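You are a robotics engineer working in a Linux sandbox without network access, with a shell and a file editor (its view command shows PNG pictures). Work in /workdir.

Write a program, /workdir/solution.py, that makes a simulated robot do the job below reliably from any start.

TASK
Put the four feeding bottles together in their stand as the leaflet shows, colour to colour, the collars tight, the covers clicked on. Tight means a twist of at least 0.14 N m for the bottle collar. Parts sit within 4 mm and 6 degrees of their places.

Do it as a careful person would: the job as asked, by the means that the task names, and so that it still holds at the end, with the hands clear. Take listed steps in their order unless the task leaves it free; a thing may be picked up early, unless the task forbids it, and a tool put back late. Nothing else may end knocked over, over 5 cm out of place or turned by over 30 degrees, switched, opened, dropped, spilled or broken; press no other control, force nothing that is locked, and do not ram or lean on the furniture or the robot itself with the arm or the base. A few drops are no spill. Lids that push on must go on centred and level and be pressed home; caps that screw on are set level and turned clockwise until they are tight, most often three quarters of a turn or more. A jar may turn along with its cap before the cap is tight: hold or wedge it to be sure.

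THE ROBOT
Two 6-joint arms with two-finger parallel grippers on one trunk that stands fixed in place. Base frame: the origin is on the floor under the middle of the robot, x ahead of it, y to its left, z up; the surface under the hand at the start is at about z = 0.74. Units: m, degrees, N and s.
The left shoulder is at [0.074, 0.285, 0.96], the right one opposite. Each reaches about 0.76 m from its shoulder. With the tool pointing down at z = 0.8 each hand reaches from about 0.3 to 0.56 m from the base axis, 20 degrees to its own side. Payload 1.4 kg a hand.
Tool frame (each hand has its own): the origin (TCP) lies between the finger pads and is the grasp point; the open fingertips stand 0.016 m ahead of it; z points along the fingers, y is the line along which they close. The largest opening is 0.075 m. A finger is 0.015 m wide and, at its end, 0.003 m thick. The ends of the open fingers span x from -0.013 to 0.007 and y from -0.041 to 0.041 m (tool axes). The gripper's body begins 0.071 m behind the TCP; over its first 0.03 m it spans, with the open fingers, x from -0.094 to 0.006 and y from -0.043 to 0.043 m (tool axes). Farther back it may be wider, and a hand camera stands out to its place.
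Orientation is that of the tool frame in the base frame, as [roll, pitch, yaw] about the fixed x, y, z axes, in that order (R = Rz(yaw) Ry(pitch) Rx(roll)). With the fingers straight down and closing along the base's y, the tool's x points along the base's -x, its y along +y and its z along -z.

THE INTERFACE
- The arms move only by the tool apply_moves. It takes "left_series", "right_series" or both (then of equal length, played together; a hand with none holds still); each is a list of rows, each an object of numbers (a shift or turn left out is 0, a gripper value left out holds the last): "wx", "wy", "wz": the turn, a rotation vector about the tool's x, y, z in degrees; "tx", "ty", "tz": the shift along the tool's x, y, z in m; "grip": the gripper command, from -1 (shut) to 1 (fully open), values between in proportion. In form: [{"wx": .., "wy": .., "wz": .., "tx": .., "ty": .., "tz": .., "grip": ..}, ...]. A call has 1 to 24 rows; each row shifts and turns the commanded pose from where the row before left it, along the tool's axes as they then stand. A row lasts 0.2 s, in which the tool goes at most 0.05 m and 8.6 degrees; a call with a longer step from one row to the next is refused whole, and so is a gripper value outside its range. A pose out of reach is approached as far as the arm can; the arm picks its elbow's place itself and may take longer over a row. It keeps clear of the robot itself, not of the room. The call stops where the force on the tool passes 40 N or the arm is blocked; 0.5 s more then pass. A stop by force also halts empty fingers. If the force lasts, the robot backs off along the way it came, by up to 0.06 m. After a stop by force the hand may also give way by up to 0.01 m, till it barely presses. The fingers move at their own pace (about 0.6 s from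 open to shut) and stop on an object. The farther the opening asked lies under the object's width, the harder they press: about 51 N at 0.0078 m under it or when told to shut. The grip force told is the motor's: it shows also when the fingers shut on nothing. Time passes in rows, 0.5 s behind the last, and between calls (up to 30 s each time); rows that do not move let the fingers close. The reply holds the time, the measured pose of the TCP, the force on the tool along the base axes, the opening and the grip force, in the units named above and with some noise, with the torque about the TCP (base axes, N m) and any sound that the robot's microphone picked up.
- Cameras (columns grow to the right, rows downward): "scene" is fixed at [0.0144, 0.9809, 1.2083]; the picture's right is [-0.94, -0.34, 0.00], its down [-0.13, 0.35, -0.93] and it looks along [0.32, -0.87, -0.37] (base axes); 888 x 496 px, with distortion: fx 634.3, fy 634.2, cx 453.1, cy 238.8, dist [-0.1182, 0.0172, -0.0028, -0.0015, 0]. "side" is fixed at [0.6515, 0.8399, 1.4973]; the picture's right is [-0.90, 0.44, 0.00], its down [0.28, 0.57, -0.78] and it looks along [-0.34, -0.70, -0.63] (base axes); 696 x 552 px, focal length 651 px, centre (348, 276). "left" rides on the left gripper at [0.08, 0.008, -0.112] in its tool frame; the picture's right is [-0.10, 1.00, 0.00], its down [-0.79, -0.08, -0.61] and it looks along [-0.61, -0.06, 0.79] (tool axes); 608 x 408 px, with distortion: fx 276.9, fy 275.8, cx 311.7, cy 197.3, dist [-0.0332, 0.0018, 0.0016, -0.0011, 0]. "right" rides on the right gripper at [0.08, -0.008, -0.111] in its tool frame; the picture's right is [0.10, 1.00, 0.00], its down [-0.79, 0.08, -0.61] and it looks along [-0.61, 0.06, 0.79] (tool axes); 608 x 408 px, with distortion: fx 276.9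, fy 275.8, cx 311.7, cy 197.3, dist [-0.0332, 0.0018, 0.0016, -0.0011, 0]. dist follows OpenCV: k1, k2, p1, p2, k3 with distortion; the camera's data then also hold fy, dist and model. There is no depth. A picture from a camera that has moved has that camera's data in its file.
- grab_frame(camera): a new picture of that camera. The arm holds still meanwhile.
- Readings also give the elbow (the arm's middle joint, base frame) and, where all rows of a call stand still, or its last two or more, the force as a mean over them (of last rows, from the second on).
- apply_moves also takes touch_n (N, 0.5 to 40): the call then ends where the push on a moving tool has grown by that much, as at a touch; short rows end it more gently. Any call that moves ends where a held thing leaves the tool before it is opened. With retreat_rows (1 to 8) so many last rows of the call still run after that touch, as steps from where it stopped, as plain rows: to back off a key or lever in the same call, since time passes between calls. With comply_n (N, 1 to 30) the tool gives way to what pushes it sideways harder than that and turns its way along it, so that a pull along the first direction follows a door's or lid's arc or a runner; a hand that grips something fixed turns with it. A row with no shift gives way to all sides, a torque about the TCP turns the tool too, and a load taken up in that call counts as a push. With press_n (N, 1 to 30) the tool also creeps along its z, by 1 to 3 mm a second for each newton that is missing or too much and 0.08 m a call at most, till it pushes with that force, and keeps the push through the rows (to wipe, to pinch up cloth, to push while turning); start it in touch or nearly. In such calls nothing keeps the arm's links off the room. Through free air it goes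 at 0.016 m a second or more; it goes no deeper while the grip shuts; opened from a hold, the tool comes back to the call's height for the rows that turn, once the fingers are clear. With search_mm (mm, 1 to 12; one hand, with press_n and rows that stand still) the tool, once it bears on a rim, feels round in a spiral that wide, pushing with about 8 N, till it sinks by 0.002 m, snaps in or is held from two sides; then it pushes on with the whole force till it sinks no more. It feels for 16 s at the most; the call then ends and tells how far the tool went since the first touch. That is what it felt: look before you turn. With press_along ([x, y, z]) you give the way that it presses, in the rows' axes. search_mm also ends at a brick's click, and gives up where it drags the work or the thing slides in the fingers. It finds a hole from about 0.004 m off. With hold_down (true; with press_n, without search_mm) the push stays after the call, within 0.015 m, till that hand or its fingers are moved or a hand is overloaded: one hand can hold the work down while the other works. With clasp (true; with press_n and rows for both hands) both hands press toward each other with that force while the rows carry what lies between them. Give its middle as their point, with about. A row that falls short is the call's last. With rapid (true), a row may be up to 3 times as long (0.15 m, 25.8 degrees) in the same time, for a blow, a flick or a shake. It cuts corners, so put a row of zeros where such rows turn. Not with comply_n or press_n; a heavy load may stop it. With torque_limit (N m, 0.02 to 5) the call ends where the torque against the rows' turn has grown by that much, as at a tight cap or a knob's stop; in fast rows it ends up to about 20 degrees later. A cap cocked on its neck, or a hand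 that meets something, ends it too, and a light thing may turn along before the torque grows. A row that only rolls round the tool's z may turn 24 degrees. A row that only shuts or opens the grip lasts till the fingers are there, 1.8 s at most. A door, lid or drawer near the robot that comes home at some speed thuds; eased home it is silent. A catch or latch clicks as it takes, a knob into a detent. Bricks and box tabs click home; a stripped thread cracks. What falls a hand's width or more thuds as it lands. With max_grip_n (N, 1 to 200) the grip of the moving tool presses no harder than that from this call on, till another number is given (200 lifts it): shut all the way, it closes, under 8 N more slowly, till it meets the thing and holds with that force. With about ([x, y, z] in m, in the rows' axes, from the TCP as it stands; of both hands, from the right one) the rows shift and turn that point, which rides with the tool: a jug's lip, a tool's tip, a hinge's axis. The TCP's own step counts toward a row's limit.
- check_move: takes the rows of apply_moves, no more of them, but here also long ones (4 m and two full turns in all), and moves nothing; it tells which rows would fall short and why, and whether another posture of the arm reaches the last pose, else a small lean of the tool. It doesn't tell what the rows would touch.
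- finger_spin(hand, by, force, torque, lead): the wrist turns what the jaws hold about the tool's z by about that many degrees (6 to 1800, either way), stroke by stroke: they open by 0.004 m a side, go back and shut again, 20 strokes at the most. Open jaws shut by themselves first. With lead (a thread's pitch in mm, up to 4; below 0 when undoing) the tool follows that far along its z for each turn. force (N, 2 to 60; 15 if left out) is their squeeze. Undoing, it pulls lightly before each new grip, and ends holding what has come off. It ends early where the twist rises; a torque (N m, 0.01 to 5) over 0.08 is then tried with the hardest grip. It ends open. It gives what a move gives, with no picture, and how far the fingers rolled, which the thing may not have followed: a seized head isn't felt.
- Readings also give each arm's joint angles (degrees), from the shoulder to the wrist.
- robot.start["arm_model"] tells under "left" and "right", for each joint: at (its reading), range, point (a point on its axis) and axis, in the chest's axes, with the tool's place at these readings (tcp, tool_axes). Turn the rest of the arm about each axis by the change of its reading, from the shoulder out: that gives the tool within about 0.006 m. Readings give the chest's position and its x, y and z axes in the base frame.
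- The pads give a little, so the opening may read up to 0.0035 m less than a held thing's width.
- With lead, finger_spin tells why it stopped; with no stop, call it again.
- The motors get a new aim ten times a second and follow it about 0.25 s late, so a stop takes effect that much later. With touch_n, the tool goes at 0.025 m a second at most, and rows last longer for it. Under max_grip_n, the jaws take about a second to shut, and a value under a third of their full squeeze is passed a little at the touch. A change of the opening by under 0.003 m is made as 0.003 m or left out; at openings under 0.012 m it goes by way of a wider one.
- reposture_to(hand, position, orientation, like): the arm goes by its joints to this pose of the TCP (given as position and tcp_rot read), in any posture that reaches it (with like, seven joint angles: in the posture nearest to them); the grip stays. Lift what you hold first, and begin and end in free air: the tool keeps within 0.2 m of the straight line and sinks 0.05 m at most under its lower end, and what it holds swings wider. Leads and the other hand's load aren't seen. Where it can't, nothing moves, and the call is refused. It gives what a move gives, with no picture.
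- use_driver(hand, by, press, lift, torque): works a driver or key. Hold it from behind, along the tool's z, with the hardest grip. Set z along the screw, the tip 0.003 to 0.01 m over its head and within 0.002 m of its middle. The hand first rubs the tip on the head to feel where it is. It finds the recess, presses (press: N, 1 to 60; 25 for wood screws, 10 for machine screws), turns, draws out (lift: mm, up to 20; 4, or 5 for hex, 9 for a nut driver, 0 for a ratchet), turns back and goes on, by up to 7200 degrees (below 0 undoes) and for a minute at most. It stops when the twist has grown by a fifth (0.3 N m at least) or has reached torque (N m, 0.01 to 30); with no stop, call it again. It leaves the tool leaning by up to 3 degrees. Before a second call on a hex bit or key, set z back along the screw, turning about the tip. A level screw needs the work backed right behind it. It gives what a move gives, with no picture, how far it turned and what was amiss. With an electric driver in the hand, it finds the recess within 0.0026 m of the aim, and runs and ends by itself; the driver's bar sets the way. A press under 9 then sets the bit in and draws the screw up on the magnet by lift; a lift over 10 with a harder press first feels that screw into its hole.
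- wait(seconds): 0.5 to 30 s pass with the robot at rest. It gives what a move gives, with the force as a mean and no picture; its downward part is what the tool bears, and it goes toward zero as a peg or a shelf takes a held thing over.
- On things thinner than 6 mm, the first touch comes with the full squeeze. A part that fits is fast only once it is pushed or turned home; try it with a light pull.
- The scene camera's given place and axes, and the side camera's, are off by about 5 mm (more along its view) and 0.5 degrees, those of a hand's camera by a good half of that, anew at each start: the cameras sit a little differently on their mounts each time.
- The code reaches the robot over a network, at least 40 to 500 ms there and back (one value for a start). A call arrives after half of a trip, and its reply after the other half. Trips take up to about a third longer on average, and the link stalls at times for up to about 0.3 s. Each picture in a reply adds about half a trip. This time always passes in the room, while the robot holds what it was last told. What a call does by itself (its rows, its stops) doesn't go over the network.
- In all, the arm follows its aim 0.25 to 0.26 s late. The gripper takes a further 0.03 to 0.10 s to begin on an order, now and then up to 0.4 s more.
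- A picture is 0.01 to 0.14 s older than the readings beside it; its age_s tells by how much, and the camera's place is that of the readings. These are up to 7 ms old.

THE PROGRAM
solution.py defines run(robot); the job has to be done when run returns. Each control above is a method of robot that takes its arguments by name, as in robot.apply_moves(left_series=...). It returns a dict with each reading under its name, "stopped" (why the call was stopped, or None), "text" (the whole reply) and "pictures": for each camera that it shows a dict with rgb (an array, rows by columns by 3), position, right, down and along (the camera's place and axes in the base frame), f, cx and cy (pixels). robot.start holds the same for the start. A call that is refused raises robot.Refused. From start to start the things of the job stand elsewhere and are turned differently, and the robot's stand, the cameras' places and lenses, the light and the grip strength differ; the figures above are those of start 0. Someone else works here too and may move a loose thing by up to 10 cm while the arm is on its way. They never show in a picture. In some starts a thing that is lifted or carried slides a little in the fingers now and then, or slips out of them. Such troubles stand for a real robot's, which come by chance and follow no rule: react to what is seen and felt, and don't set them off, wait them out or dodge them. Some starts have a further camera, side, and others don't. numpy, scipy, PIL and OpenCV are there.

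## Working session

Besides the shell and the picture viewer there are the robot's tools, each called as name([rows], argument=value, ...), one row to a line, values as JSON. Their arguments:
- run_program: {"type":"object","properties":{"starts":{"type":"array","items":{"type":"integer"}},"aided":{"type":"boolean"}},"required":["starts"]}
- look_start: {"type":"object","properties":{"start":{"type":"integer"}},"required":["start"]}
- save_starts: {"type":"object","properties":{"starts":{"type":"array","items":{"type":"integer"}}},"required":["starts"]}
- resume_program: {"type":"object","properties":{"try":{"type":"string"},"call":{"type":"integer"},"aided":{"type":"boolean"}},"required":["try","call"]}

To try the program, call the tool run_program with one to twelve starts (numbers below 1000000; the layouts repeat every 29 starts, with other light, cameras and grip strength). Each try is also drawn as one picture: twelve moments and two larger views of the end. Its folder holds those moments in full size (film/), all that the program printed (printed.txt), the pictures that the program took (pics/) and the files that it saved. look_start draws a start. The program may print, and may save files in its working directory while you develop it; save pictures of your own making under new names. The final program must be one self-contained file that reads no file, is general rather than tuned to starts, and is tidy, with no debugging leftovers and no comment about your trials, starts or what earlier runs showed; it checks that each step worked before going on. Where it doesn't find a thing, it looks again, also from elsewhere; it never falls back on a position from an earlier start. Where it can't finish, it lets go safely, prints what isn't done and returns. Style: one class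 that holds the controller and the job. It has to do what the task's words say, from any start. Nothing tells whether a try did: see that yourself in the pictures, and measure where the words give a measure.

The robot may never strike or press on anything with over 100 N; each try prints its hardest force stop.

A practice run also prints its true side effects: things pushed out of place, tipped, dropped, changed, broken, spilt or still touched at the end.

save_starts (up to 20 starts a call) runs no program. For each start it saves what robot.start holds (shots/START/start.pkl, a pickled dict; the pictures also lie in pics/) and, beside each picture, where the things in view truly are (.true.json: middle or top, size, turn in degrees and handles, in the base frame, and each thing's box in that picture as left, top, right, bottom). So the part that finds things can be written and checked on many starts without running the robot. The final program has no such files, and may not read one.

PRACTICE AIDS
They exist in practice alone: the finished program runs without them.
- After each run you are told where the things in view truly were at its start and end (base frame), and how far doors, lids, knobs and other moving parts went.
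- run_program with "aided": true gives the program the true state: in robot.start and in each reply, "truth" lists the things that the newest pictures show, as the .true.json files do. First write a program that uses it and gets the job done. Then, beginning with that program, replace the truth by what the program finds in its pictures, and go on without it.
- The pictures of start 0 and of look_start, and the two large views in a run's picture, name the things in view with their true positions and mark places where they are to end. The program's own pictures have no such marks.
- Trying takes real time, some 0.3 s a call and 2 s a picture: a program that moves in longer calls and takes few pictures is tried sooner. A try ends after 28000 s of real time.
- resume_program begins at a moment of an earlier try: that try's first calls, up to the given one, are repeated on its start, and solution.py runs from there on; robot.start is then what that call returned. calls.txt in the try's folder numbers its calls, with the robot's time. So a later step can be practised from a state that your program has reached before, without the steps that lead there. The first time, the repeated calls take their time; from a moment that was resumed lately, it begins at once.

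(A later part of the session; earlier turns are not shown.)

```bash
cd /workdir; sed -n 1,420p solution.py
```

```text
"""Puts four feeding bottles together in their stand.

Every part is a turned shape. The hand cameras find the parts by colour and outline, and one Kalman
filter keeps their poses together with the errors of the arms' readings. Each part is then picked
up, measured in the fingers, fitted and checked, in the order of the leaflet.
"""
from types import SimpleNamespace as Record

import cv2
import numpy as np
from scipy.spatial.transform import Rotation

DEG = np.pi / 180
UP = np.array([0.0, 0.0, 1.0])
TABLE = 0.74

# The robot. Joint angles are counted so that both arms have the same equations.
SIDE = {"left": 1, "right": -1}
LINKS = np.array([0.264, 0.2522, 0.0741])
SHOULDER_OFFSET = 0.02
ELBOW_STRAIGHT = 13.76 * DEG
WRIST_TO_TCP = np.array([0.0443, 0.0, 0.166])
JOINT_LOW = np.array([-125, -80, 26, -86, -80, -117]) * DEG
JOINT_HIGH = np.array([125, 110, 165, 87, 80, 117]) * DEG
JOINT_STIFFNESS = np.array([80, 80, 80, 10, 10, 10])  # N m per radian
JOINT_LAG = np.array([0.14, 0.33, 0.33, 0.28, 0.19, 0.18]) * DEG  # how far friction holds a joint behind its aim
JOINT_GIVE = np.array([0, 0.05, 0.1, 0.5, 1.5, 0]) * DEG  # per N m of the arm's own weight
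FULL_GAP = 0.075
PINCH = np.array([0.002, 0.0, 0.009])  # the middle of the fingers' ends
FINGERTIP = np.array([0.002, 0.0, 0.016])
# Cuts through a finger: z, least x, greatest x and thickness, in the tool frame.
FINGER = np.array([[15, -3, 7.5, 2], [8, -7, 7.5, 3], [0, -13, 7.5, 3.5], [-14, -25, 8, 6.5],
                   [-28, -35, 8, 13], [-47, -50, 8, 22], [-62, -92, 8, 23]]) / 1000
# Balls (x, y, z, radius) that fill the gripper's body, the wrist and the camera.
HAND = np.array([[x, y, -85, 17] for x in (-79, -56, -32, -9) for y in (-28, 0, 28)]
                + [[-44, 0, -120, 36], [-44, 0, -160, 36], [5, 0, -140, 14],
                   [30, 0, -135, 12], [55, 0, -130, 12], [85, 0, -118, 23]]) / 1000
# Balls that fill the arm: the shares of shoulder, elbow, forearm's end and wrist in their centres, how far they
# stand out along the axis of the wrist's motor, and their radii.
ARM = np.array([[0, 1, 0, 0, 0, 0.045], [0, 0.67, 0.33, 0, 0, 0.045], [0, 0.33, 0.67, 0, 0, 0.045],
                [0, 0, 1, 0, 0, 0.045], [0, 0, 0.4, 0.6, 0, 0.045], [0, 0, 0, 1, 0.045, 0.035],
                [0, 0, 0, 1, 0.073, 0.037], [0, 0, 0.4, 0.6, 0.068, 0.033]])

# An arm's share of the filter's state, with the spread expected of each entry.
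BASE_SHIFT, BASE_TURN, OFFSET, DRIFT = slice(0, 3), slice(3, 6), slice(6, 12), slice(12, 18)
GIVE, MOUNT_SHIFT, MOUNT_TURN = slice(18, 20), slice(20, 23), slice(23, 26)
ARM_SPREAD = np.r_[0.012, 0.005, 0.006, np.array([0.4, 0.8, 0.4, 0.4, 0.6, 0.7, 3.5, 3, 3]) * DEG,
                   np.array([0.05, 0.05, 0.07, 0.12, 0.12, 0.1]) * DEG, 0.3, 0.3,
                   0.003, 0.003, 0.004, np.full(3, 0.3 * DEG)]
ARM_SIZE = len(ARM_SPREAD)

# The parts: profiles (radius, height) in mm, and the circles that show on them.
COLOURS = ("pink", "blue", "yellow", "green")
PROFILES = {kind: np.array([(0, points[0][1])] + points + [(0, points[-1][1])]) / 1000 for kind, points in {
    "ring": [(30.6, 6.5), (31.1, 35.7)],
    "bottle": [(20.4, 0), (25.1, 4.5), (25.3, 39.4), (25.3, 93.5), (17.5, 109), (18.5, 113.2),
               (17.9, 122.8), (17.3, 123.6)],
    "vent": [(4.4, 0), (4.6, 63), (13.4, 75.3), (13.5, 88.8), (17.1, 89.2), (17.3, 91.4),
             (11.3, 91.8), (7.2, 97.5)],
    "teat": [(16.7, 0), (17.4, 2.1), (14.6, 2.6), (13.6, 14.4), (11.6, 18.9), (10, 21.5), (6.4, 27),
             (5.2, 37.5), (2.4, 40)],
    "collar": [(23.8, 0), (24.1, 10.3), (22.5, 13.9), (20, 21.1)],
    "cover": [(24.7, 0), (24.6, 23.6), (21.6, 37.5), (17, 49.1), (13.7, 50.9)],
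}.items()}
RIM, HOLE, LABEL_FOOT, LABEL_TOP = range(4)
LABEL = (0.0394, 0.0935)
CIRCLES = {"collar": [(0.0138, 0.021, HOLE)],
           "bottle": [(0.0253, LABEL[0], LABEL_FOOT), (0.0253, LABEL[1], LABEL_TOP)]}
# Hue from and to, saturation from and to, least chroma, least brightness. Two paints look deeper in the shade.
PAINTS = [("pink", 305, 350, 0.22, 2, 22, 0), ("blue", 204, 235, 0.52, 2, 22, 0),
          ("green", 100, 156, 0.33, 2, 20, 0),
          ("yellow", 29, 68, 0.33, 2, 48, 0), ("yellow", 33, 60, 0.66, 2, 21, 0),
          ("pale blue", 186, 221, 0.11, 0.56, 14, 65), ("pale blue", 183, 209, 0.35, 2, 13, 25)]
PAINTED_MIDDLE = {"ring": 0.022, "bottle": 0.066, "vent": 0.064, "teat": 0.014, "collar": 0.01, "cover": 0.025}
# How far a part's axis leans from upright when it rests on the table; first the usual way, then on its side.
RESTING_TILTS = {"ring": [0], "bottle": [0, 90], "vent": [82], "teat": [0, 109], "collar": [0, 90, 180],
                 "cover": [0, 92, 180]}
# Cylinders (radius, from height, to height) that enclose each part.
HULLS = {kind: np.array(cylinders) / 1000 for kind, cylinders in {
    "ring": [(31, 0, 36)], "bottle": [(25.3, 0, 102), (20, 102, 124)],
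    "vent": [(4.6, 0, 66), (13.5, 68, 97), (17.3, 89, 92)], "teat": [(17.4, 0, 3), (14.5, 3, 20), (8, 20, 40)],
    "collar": [(24, 0, 21)], "cover": [(24.7, 0, 30), (22.5, 30, 51)], "post": [(10, 0, 45)]}.items()}
# Grips: where along the axis, the width there, the opening to come with, and by how much the fingers stop short
# to reach farther. Parts are fitted with the first grip; the others are for moving them out of awkward places.
GRIPS = {kind: [Record(**dict(zip(("height", "width", "opening", "short"), np.divide(grip, 1000)))) for grip in grips]
         for kind, grips in {
    "bottle": [(83, 50, 68, 0), (55, 50, 60, 0), (117, 36, 48, 0)],
    "vent": [(90, 34, 47, 0), (80, 27, 38, 0), (80, 27, 38, 7), (58, 9, 22, 0), (36, 9, 22, 0)],
    "teat": [(15, 28, 46, 0), (32, 11, 24, 0), (32, 11, 24, 5)],
    "collar": [(11, 48, 64, 0), (11, 48, 56, 0), (10, 47, 58, 7), (9, 46, 58, 13)],
    "cover": [(20, 49, 66, 0), (38, 43, 53, 0), (42, 40, 52, 6), (44, 38, 50, 9)]}.items()}
# How each part is handled, in the leaflet's order: the grip force, the best angle between its axis and the tool,
# the heights to pause at over its seat, the push to set it down with, the height from which it may be let go,
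# the seat's height over the bottle's foot, and where along its axis the part rests on the seat.
HANDLING = {kind: Record(**dict(zip("force lean pauses press proud seat rim".split(), row))) for kind, row in {
    "bottle": (30, 15, (0.05, 0.035), 1.5, 0.008, 0.0, 0.0),
    "vent": (20, 65, (0.105, 0.04), 0, 0.018, 0.034, 0.089),
    "teat": (6, 15, (0.035, 0.015), 0, 0.0085, 0.126, 0.0),
    "collar": (25, 10, (0.062, 0.03), 4.5, 0.008, 0.1145, 0.0),
    "cover": (10, 10, (0.06, 0.03), 3, 0.008, 0.122, 0.0)}.items()}
# Shifts in the hand's level axes to try in turn when a part catches on a rim.
NUDGES = np.array([[0, 0, 0], [0, 0, 0], [2, 0, 0], [-2, 0, 0], [0, 2, 0], [0, -2, 0]]) / 1000
SQUASH = {"teat": 0.2, "cover": 0.055}  # how much narrower these get in the fingers
TIGHT_SEAT = 0.111
TIGHT_TORQUE = 0.25
WEDGE = 9 * DEG
MOST_SETBACKS = 9
MOST_KNOCKS = 6
LEANS = np.r_[-180:180:5, 42.5:70:5] * DEG
SPINS = np.arange(0, 360, 10) * DEG
STANDOFF = 0.065

# The left hand's views of the table, mirrored for the right: x and y looked at, azimuth, tilt, distance.
SURVEY = [(0.42, 0.05, -70, 5, 0.39), (0.40, -0.10, -75, 20, 0.42), (0.26, 0.12, -90, 0, 0.38),
          (0.40, 0.30, -90, 0, 0.39), (0.56, 0.15, -25, 25, 0.42), (0.62, 0.10, -30, 42, 0.48),
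          (0.58, 0.42, 10, 22, 0.42), (0.34, 0.42, 25, 0, 0.39), (0.40, 0.58, 85, 15, 0.42),
          (0.40, 0.36, 90, 5, 0.39), (0.36, 0.22, 55, 2, 0.37), (0.33, -0.02, -95, 32, 0.42)]
# The fixtures: half the length and half the depth of their footprints.
STAND, RACK, LEAFLET = (0.18, 0.044), (0.118, 0.028), (0.21, 0.03)
PLATE = 0.008
DETOUR = 1.5
RESTING_COST = 0.8
TIGHT_SPOT = 20  # the cost of a pose in which the hand may brush something


# ---------------------------------------------------------------- geometry

def norm(v):
    return np.linalg.norm(v, axis=-1)


def unit(v):
    return v / (norm(v)[..., None] + 1e-12)


def ramp(x, low, high):
    return np.clip((x - low) / (high - low), 0, 1)


def heading(angle):
    return np.stack([np.cos(angle), np.sin(angle), 0 * angle], -1)


def turn(axis, angle):
    """Rotation matrices about the coordinate axis of that number."""
    i, j = (axis + 1) % 3, (axis + 2) % 3
    rot = np.zeros(np.shape(angle) + (3, 3))
    rot[..., axis, axis] = 1
    rot[..., i, i] = rot[..., j, j] = np.cos(angle)
    rot[..., j, i] = np.sin(angle)
    rot[..., i, j] = -rot[..., j, i]
    return rot


def rotation(vector):
    return Rotation.from_rotvec(np.array(vector)).as_matrix()


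def rotation_vector(rot):
    return Rotation.from_matrix(rot).as_rotvec()


def axes_round(axis):
    """A rotation matrix whose z is the given axis and whose y is level, or nearly."""
    y = unit(np.cross(axis, UP if abs(axis[2]) < 0.9 else [1, 0, 0]))
    return np.stack([np.cross(y, axis), y, axis], 1)


def axes_at(tilts):
    """Axes that lean from upright by these angles (degrees), all the way round."""
    return [np.sin(tilt) * heading(azimuth) + np.cos(tilt) * UP for tilt in np.multiply(tilts, DEG)
            for azimuth in np.linspace(0, 2 * np.pi, max(1, round(24 * np.sin(tilt))), endpoint=False)]


def angle_between(one, other):
    return np.arctan2(norm(np.cross(one, other)), one @ other)


def make_pose(position, rot):
    pose = np.zeros(np.broadcast_shapes(np.shape(position)[:-1], np.shape(rot)[:-2]) + (4, 4))
    pose[..., :3, :3], pose[..., :3, 3], pose[..., 3, 3] = rot, position, 1
    return pose


def shifted(pose, shift):
    return make_pose(pose[..., :3, 3] + shift, pose[..., :3, :3])


def between(start, end, share):
    """Poses on the straight way from one pose to another."""
    swing = rotation_vector(end[:3, :3] @ start[:3, :3].T)
    return make_pose(start[:3, 3] + share * (end - start)[:3, 3], rotation(share * swing) @ start[:3, :3])


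def steps_between(start, end, shift, swing):
    """Poses that lead straight to the end, in steps no longer than this shift and this turn."""
    angle = norm(rotation_vector(end[:3, :3] @ start[:3, :3].T))
    count = int(max(norm((end - start)[:3, 3]) / shift, angle / swing)) + 1
    return between(start, end, np.arange(1, count + 1)[:, None] / count)


def carry(pose, points):
    """Points given in a frame, expressed outside it."""
    return points @ np.swapaxes(pose[..., :3, :3], -1, -2) + pose[..., None, :3, 3]


def outside_by(beyond):
    """The distance from a box-like shape, given how far a point lies beyond each pair of its faces."""
    return norm(np.maximum(beyond, 0)) + np.minimum(beyond.max(-1), 0)


def from_box(points, pose, half):
    return outside_by(np.abs((points - pose[:3, 3]) @ pose[:3, :3]) - half)


def swung(pose, pivot, vectors):
    """A pose turned about a point by each of these rotation vectors."""
    rot = rotation(vectors)
    return make_pose(pivot - rot @ pivot, rot) @ pose


def aligned(pose, foot, axis, new_foot, new_axis):
    """A pose that goes along with a part from one place to another."""
    swing = unit(np.cross(axis, new_axis)) * angle_between(axis, new_axis)
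    return shifted(swung(pose, foot, swing), new_foot - foot)


def poses_round(place, axis, leans, point):
    """Tool poses that have a point of the tool at a place, for each lean from an axis and each spin round it."""
    rot = axes_round(axis) @ turn(2, SPINS) @ turn(1, np.pi - leans)[:, None]
    return make_pose(place - rot @ point, rot)


def way_out(pose, grip):
    """The way along which a hand comes to a grip: along its fingers, but from above if it has to stretch."""
    return unit(-pose[..., :3, 2] + (grip.short > 0) * pose[..., 2:3, 0] * pose[..., :3, 0])


def tool_pose(position, azimuth, tilt, roll=0):
    """The tool pointing down, tilted towards an azimuth and rolled about its z (degrees)."""
    return make_pose(position, turn(2, azimuth * DEG) @ turn(1, np.pi - tilt * DEG) @ turn(2, roll * DEG))


# ---------------------------------------------------------------- kinematics

def other_hand(hand):
    return next(name for name in SIDE if name != hand)


def arm_base(hand):
    return np.array([0.06, 0.3 * SIDE[hand], 0.96])


def forward(q):
    """Shoulder, elbow, forearm's end and wrist, and the tool's pose, all from the arm's base."""
    swing = turn(2, q[..., 0])
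    lean = np.cumsum(q[..., 1:4], -1) - [0, ELBOW_STRAIGHT, 0]
    links = LINKS[:, None] * np.stack([np.sin(lean), 0 * lean, np.cos(lean)], -1)
    points = np.cumsum(np.concatenate([0 * links[..., :1, :], links], -2), -2) + [SHOULDER_OFFSET, 0, 0]
    points = points @ np.swapaxes(swing, -1, -2)
    rot = swing @ turn(1, lean[..., 2]) @ turn(0, q[..., 4]) @ turn(2, q[..., 5])
    return points, make_pose(points[..., 3, :] + rot @ WRIST_TO_TCP, rot)


def inverse(pose):
    """Joint angles for a tool pose given from the arm's base; out of reach, the elbow is straight."""
    wrist = pose[..., :3, 3] - pose[..., :3, :3] @ WRIST_TO_TCP
    swing = np.arctan2(wrist[..., 1], wrist[..., 0])
    rot = turn(2, -swing) @ pose[..., :3, :3]
    pitch = np.arctan2(rot[..., 0, 2], rot[..., 2, 2]) % (2 * np.pi)
    out = norm(wrist[..., :2]) - SHOULDER_OFFSET - LINKS[2] * np.sin(pitch)
    up = wrist[..., 2] - LINKS[2] * np.cos(pitch)
    upper, fore = LINKS[:2]
    bend = np.arccos(np.clip((out ** 2 + up ** 2 - upper ** 2 - fore ** 2) / (2 * upper * fore), -1, 1))
    lift = np.arctan2(out, up) - np.arctan2(fore * np.sin(bend), upper + fore * np.cos(bend))
    elbow = bend + ELBOW_STRAIGHT
    return np.stack([swing, lift, elbow, pitch - lift - elbow, -np.arcsin(np.clip(rot[..., 1, 2], -1, 1)),
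                     np.arctan2(rot[..., 1, 0], rot[..., 1, 1])], -1)


def wrist_axis(tool, q):
    """The axis about which the wrist bends sideways."""
    return (tool[..., :3, :3] @ turn(2, -q[..., 5]))[..., 0]


def joint_errors(state, q):
    """True minus read joint angles: fixed offsets, a drift, and the give under the arm's weight."""
    points, tool = forward(q)
    wrist, along = points[..., 3:, :], tool[..., None, :3, 2]
    centres = np.concatenate([(points[..., :3, :] + points[..., 1:, :]) / 2, wrist + 0.065 * along], -2)
    weights = 9.8 * np.array([1.5, 1.0, 0.45, 1.1])
    across = heading(q[..., 0] + np.pi / 2)
    axes = [across] * 3 + [wrist_axis(tool, q)]
    sag = np.zeros(np.shape(q))
    for k, axis in enumerate(axes):
        moment = np.cross(UP, weights[k:] @ (centres[..., k:, :] - points[..., k:k + 1, :]))
        sag[..., k + 1] = JOINT_GIVE[k + 1] * (axis * moment).sum(-1)
    errors = state[..., OFFSET] + state[..., DRIFT] + sag
    errors[..., 3:5] += state[..., GIVE] * sag[..., 3:5]
    return errors


def yielding(q, point, force):
    """How far each joint's aim has to lead for a point of the tool to push with a force."""
    places = forward(q[..., None, :] + 1e-6 * np.eye(7, 6))[1][..., :3, :] @ np.r_[point, 1]
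    work = (places * force[..., None, :]).sum(-1)
    return (work[..., :6] - work[..., 6:]) / 1e-6 * (1 / JOINT_STIFFNESS + JOINT_GIVE)


def parked(hand):
    return inverse(tool_pose([0.16, 0.22 * SIDE[hand], 0.06], 55 * SIDE[hand], 10))


def true_base(hand, state):
    return make_pose(arm_base(hand) + state[..., BASE_SHIFT], rotation(state[..., BASE_TURN]))


def true_arm(hand, state, q):
    """Where the arm's joints and its tool truly are when the joints read q."""
    points, tool = forward(q + joint_errors(state, q + state[..., OFFSET]))
    base = true_base(hand, state)
    return carry(base, points), base @ tool


def joints_for(hand, state, pose):
    """The joint readings at which the tool truly has that pose."""
    q = inverse(np.linalg.inv(true_base(hand, state)) @ pose)
    return q - joint_errors(state, q - joint_errors(state, q) + state[OFFSET])


def read_pose(reply, hand):
    rot = Rotation.from_euler("xyz", reply[hand + "_tcp_rot"], degrees=True).as_matrix()
    return make_pose(np.array(reply[hand + "_position"]) - arm_base(hand), rot)


# ---------------------------------------------------------------- pictures

def camera_pose(picture):
    axes = np.stack([picture["right"], picture["down"], picture["along"]], 1)
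    return make_pose(np.array(picture["position"]), Rotation.from_matrix(axes).as_matrix())


def make_view(picture, rack_hue):
    """A picture with its lens, and for each paint a map of how well the pixels agree with it."""
    rgb = np.asarray(picture["rgb"], np.float32)
    hue, saturation, value = cv2.split(cv2.cvtColor(cv2.GaussianBlur(rgb, (0, 0), 0.7), cv2.COLOR_RGB2HSV))
    paint = {"white": ramp(saturation, 0.3, 0.17) * ramp(value, 75, 115)}
    for name, hue0, hue1, sat0, sat1, chroma, bright in PAINTS:
        if name == "pale blue":  # a blue cast brings the rack's hue up to that of the vents
            hue0 += float(np.clip(rack_hue - 178, 0, 16))
        agreement = (ramp(hue, hue0 - 3, hue0 + 3) * ramp(hue, hue1 + 3, hue1 - 3)
                     * ramp(saturation, sat0 * 0.8, sat0 * 1.2) * ramp(saturation, sat1 * 1.15, sat1 * 0.85)
                     * ramp(saturation * value, chroma * 0.7, chroma * 1.3)
                     * ramp(value, bright * 0.8 - 1, bright * 1.2))
        paint[name] = np.maximum(agreement, paint.get(name, 0))
    return Record(rgb=rgb, paint=paint, size=np.array(rgb.shape[1::-1]), pose=camera_pose(picture),
                  focal=np.array([picture["f"], picture.get("fy", picture["f"])]),
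                  centre=np.array([picture["cx"], picture["cy"]]) - 0.5,
                  lens=np.array(picture.get("dist", [0] * 5), float))


def project(view, points):
    local = (points - view.pose[:3, 3]) @ view.pose[:3, :3]
    x, y = np.moveaxis(np.clip(local[..., :2] / np.maximum(local[..., 2:], 1e-3), -2, 2), -1, 0)
    k1, k2, p1, p2, k3 = view.lens
    r2 = np.minimum(x * x + y * y, 2.5)
    gain = 1 + r2 * (k1 + r2 * (k2 + r2 * k3))
    return view.centre + view.focal * np.stack([x * gain + 2 * p1 * x * y + p2 * (r2 + 2 * x * x),
                                                y * gain + p1 * (r2 + 2 * y * y) + 2 * p2 * x * y], -1)


def pixel_slopes(view, points):
    """How the points' pixels change as the points move."""
    steps = project(view, points[..., None, :] + 1e-5 * np.eye(3)) - project(view, points)[..., None, :]
    return np.swapaxes(steps, -1, -2) / 1e-5


def rays(view, pixels):
    flat = ((np.reshape(pixels, (-1, 1, 2)) - view.centre) / view.focal).astype(float)
    flat = cv2.undistortPoints(flat, np.eye(3), view.lens)[:, 0]
    return unit(np.c_[flat, np.ones(len(flat))]) @ view.pose[:3, :3].T


def at_height(view, pixel, height):
    """The point of that height which a pixel shows."""
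    eye, ray = view.pose[:3, 3], rays(view, pixel)[0]
    return eye + ray * (height - eye[2]) / min(ray[2], -0.05)


def sample(image, pixels):
    pixels = np.asarray(pixels, np.float32)
    return cv2.remap(image, pixels[..., 0], pixels[..., 1], cv2.INTER_LINEAR, borderMode=cv2.BORDER_REPLICATE)


def ray_hits(kind, foot, axis, eye, directions):
    """How far along each ray a part's surface lies; infinite where the ray misses it."""
    profile = PROFILES[kind]
    (r0, h0), (r1, h1) = profile[:-1].T, profile[1:].T + [[0], [1e-6]]
    height, climb = (eye - foot) @ axis, (directions @ axis)[:, None] + 1e-9
    origin, sideways = eye - foot - height * axis, directions - climb * axis
    a, b = (sideways ** 2).sum(1)[:, None], (sideways @ origin)[:, None]
    start, span = (h0 - height) / climb, (h1 - h0) / climb
    square = a * span ** 2 - (r1 - r0) ** 2 + 1e-18
    linear = (a * start + b) * span - r0 * (r1 - r0)
    root = linear ** 2 - square * (a * start ** 2 + 2 * b * start + origin @ origin - r0 ** 2)
    share = (np.multiply.outer([-1, 1], np.sqrt(np.maximum(root, 0))) - linear) / square
    distance = start + share * span
    return np.where((root >= 0) & (share >= 0) & (share <= 1) & (distance > 0), distance, np.inf).min((0, 2))


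def subset(record, keep):
    return Record(**{name: values[keep] for name, values in vars(record).items()})


def outline(view, kind, foot, axis, spacing=3.0):
    """Points along a part's outline and circles as the view would show them, with outward normals."""
    profile, axes, eye = PROFILES[kind], axes_round(axis), view.pose[:3, 3]
    local = (eye - foot) @ axes
    step = spacing * max(0.08, norm(local - profile[-1, 1] * UP / 2)) / view.focal[0]
    rows = []
```

```bash
cd /workdir; cat src/e_move.py
```

```text
    # ------------------------------------------------------------ keeping clear

    def balls(self, hand, q, gap, load=None):
        """Balls (x, y, z, radius) that fill the arm, the hand and a held part, for each set of joint angles."""
        points, tool = true_arm(hand, self.arms[hand].state, q)
        local = [HAND]
        for z, near, far, thick in FINGER:
            radius = thick / 2
            for x in np.linspace(near + radius, far - radius, 3 if z > -0.05 else 4):
                local.append([[x, side * (gap / 2 + radius), z, radius] for side in (1, -1)])
        if load:
            for radius, low, high in HULLS[load.kind]:
                heights = np.linspace(low, high, 2 + int((high - low) / max(radius, 0.012)))
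                heights = np.clip(heights, min(low + radius * 0.6, high), max(high - radius * 0.6, low))
                local.append([[*(load.foot + height * load.axis), radius * 1.1] for height in heights])
        local = np.concatenate(local)
        links = ARM[:, :4] @ points - ARM[:, 4:5] * wrist_axis(tool, q)[..., None, :]
        return np.concatenate([carry(tool, local[:, :3]), links], -2), np.r_[local[:, 3], ARM[:, 5]]

    def clearance(self, hand, q, other_q, gap, load=None, skip=()):
        """The least distance of the arm from the other arm and everything else, for each set of joint angles."""
        centres, radii = self.balls(hand, q, gap, load)
        low, high = centres.min((0, 1)) - 0.12, centres.max((0, 1)) + 0.12
        room = centres[..., 2] - TABLE + 0.003  # the table's height is known better than the rest
        things = [(part.kind, part.foot, part.axis) for part in self.parts
                  if part.known and not part.hand and not any(part is other for other in skip)]
        for kind, foot, axis in things + self.posts:
            if (low - 0.06 < foot).all() and (foot < high + 0.06).all():
                near = norm(centres - foot) < 0.2
                offsets = centres[near] - foot
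                along = offsets @ axis
                out = norm(offsets - along[:, None] * axis)
                for radius, start, end in HULLS[kind]:
                    beyond = np.stack([out - radius, np.maximum(start - along, along - end)], -1)
                    room[near] = np.minimum(room[near], outside_by(beyond))
        for box in self.fixtures():
            room = np.minimum(room, from_box(centres, *box))
        others, sizes = self.balls(other_hand(hand), other_q, FULL_GAP)
        for centre, size in zip(others, sizes):
            if size > 0.01 and (low < centre).all() and (centre < high).all():
                room = np.minimum(room, norm(centres - centre) - size - 0.01)
        return np.minimum((room - radii).min(-1), self.room_from_body(hand, q, gap))

    def room_from_body(self, hand, q, gap):
        """How far the camera and the fingertips keep from the robot's body as the robot reckons, by its readings."""
        ends = carry(forward(q)[1], np.array([HAND[-1, :3], *(FINGERTIP + np.outer([-0.5, 0.5], [0, gap, 0]))]))
        trunk = from_box(ends + arm_base(hand), *self.boxes["robot"]) - [HAND[-1, 3], 0, 0]
        return np.minimum(trunk.min(-1) + 0.008, norm(ends[..., 0, :]) - 0.105)

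    def headroom(self, hand, q):
        """How far the arm and its load keep above any loose part, wherever that may have been put."""
        centres, radii = self.balls(hand, q, self.gap(hand), self.arms[hand].held)
        bottles = any(part.kind == "bottle" and not part.fitted and not part.hand for part in self.parts)
        return (centres[..., 2] - radii).min(-1) - TABLE - (0.135 if bottles else 0.065)

    def costs(self, hand, poses, ways, gap, skip=()):
        """How awkward each pose is, with the straight way out of it; infinite where it can't be used."""
        cost = np.full(poses.shape[:-2], np.inf)
        rough = inverse(shifted(poses, -arm_base(hand)))
        usable = ((rough > JOINT_LOW - 5 * DEG) & (rough < JOINT_HIGH + 5 * DEG)).all(-1) & (poses[..., 2, 2] < 0.2)
        ways = np.broadcast_to(ways, cost.shape + (3,))[usable]
        path = shifted(poses[usable][:, None], np.array([[0], [0.2], [0.55], [1]]) * ways[:, None])
        if len(path):
            q = self.solve(hand, path)
            margin = np.minimum(q - JOINT_LOW, JOINT_HIGH - q).min(1)
            each = 2 * np.exp(-margin / (6 * DEG)).sum(1) + 0.3 * np.abs(q[:, 0, 4])
            each += 4 * np.exp(-margin[:, 2] / (7 * DEG))  # a straight elbow leaves no reach for corrections
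            each[margin.min(1) < 1.5 * DEG] = np.inf
            for k, weight in enumerate((1.0, 0.7, 0.7, 0.7)):
                left = np.isfinite(each)
                if left.any():
                    room = self.clearance(hand, q[left, k], parked(other_hand(hand)), gap, skip=skip)
                    each[left] += weight * (3 * np.exp(-room / 0.004) + 0.5 * np.exp(-room / 0.015))
                    each[left] += np.select([room > 0.002, room > -0.003], [0, TIGHT_SPOT], np.inf)
            cost[usable] = each
        return cost

    def route(self, hand, goal):
        """Joint angles to pass on a free way to the goal."""
        start, given = self.joints(hand), (self.joints(other_hand(hand)), self.gap(hand), self.arms[hand].held)
        ends = self.clearance(hand, np.array([start, goal]), *given)

        def safety(path):
            """The share of the wanted margin that a path keeps; near its ends less margin is wanted."""
            q = np.concatenate([np.linspace(a, b, 2 + int(np.abs(b - a).max() / (2.5 * DEG)))
                                for a, b in zip(path, path[1:])])
            tcp, room = forward(q)[1][:, :3, 3], self.clearance(hand, q, *given)
            away = norm(tcp - tcp[[0, -1], None])
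            shares = (room + 0.003 - np.minimum(ends, 0.01)[:, None]) / (0.3 * away + 1e-6)
            aside = norm((tcp - tcp[[0, -1], None])[..., :2]).min(0)
            low = (self.headroom(hand, q) < 0) & (aside > 0.08)
            return min(np.maximum(shares.max(0), room / 0.03).min(), 1 - 0.4 * low.any())

        def raised(q, rise):
            pose = forward(q)[1]
            pose = shifted(pose, rise * (UP - 0.4 * heading(q[0])))
            return np.clip(inverse(pose), JOINT_LOW, JOINT_HIGH)

        paths = [[start, raised(start, up), raised(goal, down), goal]
                 for up in (0, 0.05, 0.1, 0.16, 0.22) for down in (0, 0.05, 0.1, 0.16, 0.22)]
        for _ in range(150):
            path = paths[self.random.integers(25)]
            via = raised((start + goal) / 2 + self.random.normal(0, 15 * DEG, 6), self.random.uniform(0, 0.25))
            paths.append(path[:2] + [via] + path[2:])
        best, safest = 0.15, None
        for tried, path in enumerate(sorted(paths, key=lambda path: norm(np.diff(path, axis=0)).sum())):
            share = safety(path)
            if share > best:
                best, safest = share, path
            if best >= 1 - tried / 150:
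                break
        if safest is None:
            raise RuntimeError(f"the {hand} arm has no free way")
        return safest

    # ------------------------------------------------------------ moving

    def call(self, name, **arguments):
        self.reply = getattr(self.robot, name)(**arguments)
        self.heard += str(self.reply.get("heard") or "")
        return self.reply["stopped"] or ("it is out of reach" if "out of reach" in self.reply["text"] else None)

    def play(self, hand, path, leads=None, **options):
        """Moves through joint readings, aiming ahead by friction's lag and by the leads that a push needs.

        Returns why the robot stopped early, if it did.
        """
        arm = self.arms[hand]
        aims = [arm.aim]
        for q, lead in zip(path, np.zeros(len(path)) if leads is None else leads):
            full = np.sign(q - arm.q) * JOINT_LAG
            arm.q, arm.lag = q, full + (arm.lag - full) * np.exp(-np.abs(q - arm.q) / (0.2 * DEG))
            aims.extend(steps_between(aims[-1], forward(q + arm.lag + lead)[1], 0.049, 8.5 * DEG))
        arm.aim, steps = aims[-1], np.linalg.inv(aims[:-1]) @ aims[1:]
        rows = [dict(zip(("tx", "ty", "tz", "wx", "wy", "wz"), row.tolist()))
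                for row in np.c_[steps[:, :3, 3], rotation_vector(steps[:, :3, :3]) / DEG]]
        if norm(steps[-1, :3, 3]) > 0.012:
            rows.append({"tx": 0.0})  # time for the arm to catch up
        for first in range(0, len(rows), 24):
            if stopped := self.call("apply_moves", **{hand + "_series": rows[first:first + 24]}, **options):
                break
        if stopped or leads is None:  # most of a miss is put down to friction, the rest to the aim
            lag = np.clip(arm.lag + 0.75 * (arm.q - self.joints(hand)), -1.5 * JOINT_LAG, 1.5 * JOINT_LAG)
            arm.q, arm.lag = self.joints(hand), lag * (not stopped)
            arm.aim = forward(arm.q + arm.lag)[1]
        return stopped

    def go(self, hand, path):
        if stopped := self.play(hand, path) or "leant" in self.reply["text"] and "it is blocked":
            self.knocks += "force" in stopped or "blocked" in stopped
            raise RuntimeError(f"the {hand} arm was stopped: {stopped}")
        if norm((forward(path[-1])[1] - read_pose(self.reply, hand))[:3, 3]) > 0.035:
            raise RuntimeError(f"the {hand} arm has not arrived")

    def glide(self, hand, pose, step=0.025):
        """Moves straight to a true pose."""
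        start, end = forward(np.array([self.arms[hand].q, self.solve(hand, pose)]))[1]
        self.go(hand, np.clip(inverse(steps_between(start, end, step, 6 * DEG)), JOINT_LOW + DEG, JOINT_HIGH - DEG))

    def rise(self, hand, height):
        self.glide(hand, shifted(self.tool(hand), height * UP))

    def bear(self, hand, poses, point, forces, way=-UP, **options):
        """Moves through true poses while a point of the tool pushes that way with these forces."""
        q = self.solve(hand, np.broadcast_to(poses, (len(forces), 4, 4)))
        return self.play(hand, q, yielding(q, point, np.c_[forces] * way), **options)

    def ease(self, hand):
        """Takes the push off a hand without moving it."""
        self.arms[hand].q, self.arms[hand].lag = self.joints(hand), np.zeros(6)
        self.play(hand, [self.joints(hand)])

    def miss(self, hand, pose, point=PINCH):
        """How far a point of the tool is from where that pose has it, and by what angle the tool is off."""
        tool = self.tool(hand)
        return (pose - tool)[:3] @ np.r_[point, 1], norm(rotation_vector(pose[:3, :3] @ tool[:3, :3].T))

    def settle(self, hand, pose, within=0.001, point=PINCH):
        """Repeats a straight move till the soft joints have got there, and backs off if something holds them up."""
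        shifts = []
        for _ in range(7):
            shift, angle = self.miss(hand, pose, point)
            if norm(shift) < within and angle < 0.5 * DEG + 5 * within:
                break
            if norm(shift) * sum(shift @ old > 0.6 * old @ old for old in shifts[-2:]) > 0.009:
                self.glide(hand, shifted(self.tool(hand), -2 * shift))
                raise RuntimeError(f"the {hand} hand does not get to its place")
            swinging = len(shifts) > 1 and shift @ shifts[-1] < -0.5 * shifts[-1] @ shifts[-1]
            shifts.append(shift)
            self.glide(hand, between(self.tool(hand), pose, 0.5 if swinging else 1))

    def travel(self, hand, q):
        """Goes to these joint angles by a free way."""
        corners, path = self.route(hand, q), []
        for start, goal in zip(corners, corners[1:]):
            fine = np.linspace(start, goal, 200)
            poses = forward(fine)[1]
            steps = np.linalg.inv(poses[:-1]) @ poses[1:]
            rows = np.cumsum(np.maximum(norm(steps[:, :3, 3]) / 0.042,
                                        norm(rotation_vector(steps[:, :3, :3])) / (7.5 * DEG)))
            if rows[-1] > 0.01:
                count = int(rows[-1]) + 1
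                path.extend(fine[1:][np.searchsorted(rows, np.arange(1, count + 1) / count * rows[-1] - 1e-9)])
        if path:
            self.go(hand, path)

    def set_gap(self, hand, gap, force=200):
        grip = float(np.clip(2 * gap / FULL_GAP - 1, -1, 1))
        self.call("apply_moves", **{hand + "_series": [{"grip": grip}]}, max_grip_n=force)

    def park(self, hand):
        if norm(parked(hand) - self.joints(hand)) > 10 * DEG:
            self.travel(hand, parked(hand))
```

```bash
cd /workdir; cat src/g_plan.py
```

```text
    # ------------------------------------------------------------ planning

    def grasps(self, hand, part, grip, place=None, way=None, leans=slice(None)):
        """For each angle between tool and part, the best tool pose that holds it at a place, and its cost.

        Without a place, the part is where it lies. The hand comes along the given way, or else as to pick it up.
        """
        foot, axis = place or self.where(part)
        poses = poses_round(foot + grip.height * axis, axis, LEANS, PINCH + [0, 0, grip.short])
        ways = STANDOFF * way_out(poses[leans], grip) if way is None else way
        cost = np.full(poses.shape[:2], np.inf)
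        cost[leans] = self.costs(hand, poses[leans], ways, grip.opening, [part] if place else [])
        return poses[np.arange(len(LEANS)), cost.argmin(1)], cost.min(1)

    def free_spots(self, part, near, tilt):
        """Places on the table for a part that rests at that tilt, the roomiest and nearest first."""
        low, high = self.work_area
        spots = np.array([[x, y, TABLE + 0.01] for x in np.arange(low[0], high[0], 0.03)
                          for y in np.arange(low[1], high[1], 0.03)])
        room = np.full(len(spots), 0.12)
        for other in self.parts:
            if other.known and not other.hand and other is not part:
                for share in (0, 1):
                    end = other.foot + share * PROFILES[other.kind][-1, 1] * other.axis
                    size = {"ring": 0.075, "bottle": 0.05}.get(other.kind, 0.025)
                    room = np.minimum(room, norm((spots - end)[:, :2]) - size)
        for box in self.fixtures():
            room = np.minimum(room, from_box(spots, *box))
        length = PROFILES[part.kind][-1, 1] * (tilt > 0)
        reach = np.minimum(*(norm((spots - arm_base(hand))[:, :2]) for hand in SIDE))
        merit = np.where(room > max(0.04, 0.01 + length / 2),
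                         room - 0.25 * norm((spots - near)[:, :2]) - np.maximum(reach - 0.5, 0), -np.inf)
        while np.isfinite(merit.max()):
            spot = spots[merit.argmax()] * [1, 1, 0]
            merit[norm((spots - spot)[:, :2]) < 0.05] = -np.inf
            for axis in axes_at([tilt])[::3]:
                yield spot + (TABLE + resting_height(part.kind, axis)) * UP - length / 2 * axis * [1, 1, 0], axis

    def plan(self, part, aside=False):
        """How to bring a part to its seat, or only aside to a spot from which it can be brought there.

        Gives the cost, the hand, the grip, the pose to pick it in, and a spot if it is to be set down first.
        """
        how, usual, best = HANDLING[part.kind], GRIPS[part.kind][0], Record(cost=np.inf)
        awkward = ((np.abs(LEANS) / DEG - how.lean) / 50) ** 2 + 0.5 * (LEANS < 0)
        seat = part.ring.foot + (PLATE + how.seat) * UP, UP
        fits = {hand: self.grasps(hand, part, usual, seat, how.pauses[0] * UP)[1] + awkward for hand in SIDE}
        if aside and min(cost.min() for cost in fits.values()) > TIGHT_SPOT:  # its seat is not free yet
            fits = {hand: awkward for hand in SIDE}
        picks = [(hand, grip, *self.grasps(hand, part, grip)) for hand in SIDE for grip in GRIPS[part.kind]]
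        for hand, grip, _, cost in picks:
            cost += sum(1.5 * (np.abs(LEANS - old.lean) < 6 * DEG) for old in part.failed
                        if old.hand == hand and old.grip == grip)

        def consider(hand, grip, poses, total, spot):
            if total.min() < best.cost:
                vars(best).update(cost=total.min(), hand=hand, grip=grip, pose=poses[total.argmin()],
                                  lean=LEANS[total.argmin()], spot=spot)

        for hand, grip, poses, cost in picks:
            if grip is usual and not aside:
                consider(hand, grip, poses, cost + fits[hand], None)
        giver, _, _, cost = min(picks, key=lambda pick: pick[3].min())
        taker = min(fits, key=lambda hand: fits[hand].min())
        enough = cost.min() + fits[taker].min() + DETOUR + 3 * RESTING_COST
        near = np.array([0.38, 0.12 * (SIDE[taker] + SIDE[giver]), TABLE])
        for tilt in RESTING_TILTS[part.kind][:2 if part.axis[2] < 0.9 else 1]:
            for tried, spot in enumerate(self.free_spots(part, near, tilt)):
                if best.cost <= enough + tried / 20 or tried > 80:
                    break
                onward = min((self.grasps(hand, part, usual, spot, leans=np.isfinite(cost))[1] + cost).min()
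                             for hand, cost in fits.items())
                for hand, grip, poses, cost in picks:
                    total = cost + DETOUR + onward + (grip is not usual) + (grip.short / 0.005) ** 2
                    if total.min() < best.cost:
                        total += self.grasps(hand, part, grip, spot, 0.03 * UP, np.isfinite(cost))[1]
                        consider(hand, grip, poses, total, spot)
        return best

    def pick_cost(self, part):
        return min(self.grasps(hand, part, grip)[1].min() for hand in SIDE for grip in GRIPS[part.kind])

    def in_the_way(self, other, part, cost):
        """Whether a part could be brought to its seat much more easily without another one."""
        if min(self.apart(other, part.ring.foot), self.apart(other, part.foot)) > 0.14:
            return False
        other.known = False
        easier = self.plan(part).cost < cost - TIGHT_SPOT / 2
        other.known = True
        return easier

    def walled_in(self, part):
        """Whether a loose part would be much harder to take with the stand full."""
        if from_box(part.foot, *self.stand()) > 0.15:
            return False
        posts, now = self.posts, self.pick_cost(part)
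        self.posts = posts + [(kind, ring.foot + (PLATE + HANDLING[kind].seat) * UP, UP)
                              for ring in self.rings for kind in ("bottle", "cover")]
        later = self.pick_cost(part)
        self.posts = posts
        return later > now + 4
```

```bash
cd /workdir; cat src/h_handle.py
```

```text
    # ------------------------------------------------------------ handling

    def pick(self, part, plan):
        """Takes a part up as planned, following it with the camera on the way in."""
        hand, pose, how, planned = plan.hand, plan.pose, HANDLING[part.kind], self.where(part)
        self.park(other_hand(hand))
        self.set_gap(hand, plan.grip.opening)
        way = way_out(pose, plan.grip)
        self.travel(hand, self.solve(hand, shifted(pose, STANDOFF * way)))
        for short, within in ((0.025, 0.003), (0.0, 0.0015)):
            self.doubt([part], [0.002, 0.002, 0], [0, 0, 0.03])
            self.look(hand)
            part.lost |= part.share > 0.4 and part.match < 0.4 and not (part.setbacks and part.filled > 0.85)
            goal = aligned(pose, *planned, *self.where(part))
            if part.lost or norm((goal - pose)[:3, 3]) > 0.008 or angle_between(planned[1], part.axis) > 10 * DEG:
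                raise RuntimeError("it is not where it was")
            self.glide(hand, shifted(goal, (short + 0.003) * way), 0.012)
            self.settle(hand, shifted(goal, short * way), within)
        self.set_gap(hand, 0, how.force)
        if not 0.5 * plan.grip.width < self.gap(hand) < plan.grip.opening - 0.003:
            part.lost = True
            raise RuntimeError("the fingers have missed it")
        tool = self.tool(hand)
        at_stand = from_box(part.foot, *self.stand()) < 0.02 or part.foot[2] > TABLE + 0.03
        foot, axis = ([1, 0, 1] * (vector @ tool[:3, :3]) for vector in (part.foot - tool[:3, 3], part.axis))
        part.hand, part.grip, self.arms[hand].held = hand, plan.grip, part
        self.set_part(part, foot, axis, [0.001, 0.001, 0.001], 0.01)
        self.rise(hand, how.pauses[0] if at_stand else 0.03)
        self.check_hold(part)

    def check_hold(self, part, strict=True, swing=0):
        """Measures how a part lies in the fingers, where it may have swung so many degrees. Returns its slide."""
        if self.gap(part.hand) < 0.003:
            raise RuntimeError("it has slipped out of the fingers")
        foot, axis = part.foot.copy(), part.axis.copy()
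        self.doubt([part], [0.001, 0.0002, 0.001], [0.003, 0.01 + swing / 500, 0.003], PINCH)
        view = self.look(part.hand)
        if part.match < 0.75:
            self.find_in_fingers(view, part, swing)
        if part.match < 0.35:
            self.find_in_fingers(view, part, 32)
        if strict and part.match < 0.25 and part.filled < 0.6 and part.share > 0.15:
            raise RuntimeError("it does not show in the fingers")
        return max(norm(part.foot - foot), 0.05 * angle_between(part.axis, axis))

    def placing(self, part, foot, axis, drop):
        """The best tool pose in which to bring the held part down on a place; None if there is none."""
        poses = swung(aligned(self.tool(part.hand), *self.where(part), foot, axis), foot, np.c_[SPINS] * axis)
        cost = self.costs(part.hand, poses, drop * UP, part.grip.opening)
        return poses[cost.argmin()] if np.isfinite(cost.min()) else None

    def put(self, part, place, pauses, strict=True):
        """Sets the held part down where place() says, and lets go. It is checked at two heights on the way."""
        hand, how, (high, low), nudge = part.hand, HANDLING[part.kind], pauses, NUDGES[0]

        def above(height):
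            aside = turn(2, np.arctan2(-pose[0, 1], pose[1, 1])) @ nudge
            return shifted(aligned(pose, *self.where(part, pose), *place()), height * UP + aside)

        for _ in range(4):
            pose = self.placing(part, *place(), high)
            if pose is None:
                raise RuntimeError("the hand cannot put it there")
            self.travel(hand, self.solve(hand, above(high)))
            slide = self.check_hold(part, strict, 16 * (part.kind == "vent"))  # its long tube swings easily
            if strict and self.stand_lost:
                raise RuntimeError("the stand is not where it was")
            if slide < 0.005:
                break
        self.settle(hand, above(high), 0.002, part.foot)
        for tried, nudge in enumerate(NUDGES):
            self.glide(hand, above(low + 0.002), 0.015)
            self.check_hold(part, strict and part.kind != "vent", 8 * bool(tried))
            self.settle(hand, above(low), 0.0012, part.foot)
            self.glide(hand, above(0.6 * low), 0.008)
            if self.feel_down(part, above, how.press * strict) < how.proud or not strict:
                break
            self.ease(hand)
        else:
            raise RuntimeError("it does not go down on its place")
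        if part.kind == "teat":  # it goes over the vent's knob only as it gets round again
            self.set_gap(hand, self.gap(hand) + 0.0065, how.force)
            self.bear(hand, above(-0.002), part.foot, [0])
        elif part.kind == "collar" and abs(place()[1][2]) < 0.1:  # on its side, it topples unless it is quite flat
            self.set_gap(hand, 0, 1.5)
            self.bear(hand, above(-0.006), part.foot, [1, 2])
        else:
            self.ease(hand)
        self.let_go(hand)

    def feel_down(self, part, above, press):
        """Lowers the held part till it stays put under that push. Returns how high over its place it is."""
        def height():
            return -self.miss(part.hand, above(0), part.foot)[0][2]

        force, floor = 0, 0.003 if part.kind == "teat" else -0.003
        for _ in range(14):
            before = height()
            self.bear(part.hand, above(max(before - 0.005, floor - 0.003)), part.foot, [force])
            if self.gap(part.hand) < 0.003:
                raise RuntimeError("it has slipped out of the fingers")
            stuck, caught = before - height() < 0.0018, height() > HANDLING[part.kind].proud
            if height() < floor or stuck and force >= (min(press, 1.5) if caught else press):
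                break
            force = force + 1.5 if stuck else max(force - 1.5, 0)
        return height()

    def let_go(self, hand):
        """Opens the fingers; a part that they held is taken to be where it was then."""
        part = self.arms[hand].held
        if part:
            self.set_part(part, *self.where(part), 0.004, 0.1)
            part.hand = self.arms[hand].held = None
        self.set_gap(hand, part.grip.opening if part else self.gap(hand) + 0.014)

    def lay_down(self, part, planned=None):
        """Sets the held part down on the table, at the planned spot or at one that the hand can get to."""
        hand, (near, held_axis) = part.hand, self.where(part)
        tilts = RESTING_TILTS[part.kind] + [angle_between(held_axis, UP) / DEG]  # if need be, just as it is held
        spots = [planned] * bool(planned) + [spot for tilt in tilts for spot in self.free_spots(part, near, tilt)]
        for spare, (foot, axis) in product((0, 0.006, 0.015), spots):  # the hand may need room under the part
            if self.placing(part, foot + spare * UP, axis, 0.03) is not None:
                self.put(part, lambda: (foot + spare * UP, axis), (0.03, 0.012), strict=False)
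                lying = abs(axis[2]) < 0.999
                self.set_part(part, foot, axis, [0.004, 0.004, 0.0003], np.array([0.005, 0.005, 0.1]) * lying)
                self.rise(hand, 0.05)
                self.look(hand)
                part.lost |= (lying or spare > 0) and part.match < 0.6
                return
        raise RuntimeError("there is no room to set it down")

    def free_hand(self, hand):
        """After a setback: opens the fingers, lifts the hand clear, and lays down what it still holds."""
        part = self.arms[hand].held
        self.call("wait", seconds=0.5)
        if part and self.gap(hand) < 0.003:
            self.let_go(hand)
            part.known, part.lost, part.foot[2] = False, True, TABLE
        elif not part and self.reply[hand + "_gripper_force"] > 2:
            self.let_go(hand)
        if self.tool(hand)[2, 3] < TABLE + 0.22:
            self.rise(hand, HANDLING[part.kind].pauses[0] if self.arms[hand].held else 0.05)
        if self.arms[hand].held:
            self.check_hold(part, False, 16)
            self.lay_down(part)

    def recover(self):
        for hand, arm in self.arms.items():
            for _ in range(3):
                try:
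                    self.free_hand(hand)
                    break
                except (RuntimeError, self.robot.Refused) as trouble:
                    print(f"The {hand} hand is not free yet: {trouble}.")
            if arm.held:
                arm.held.lost = True
                self.let_go(hand)
```

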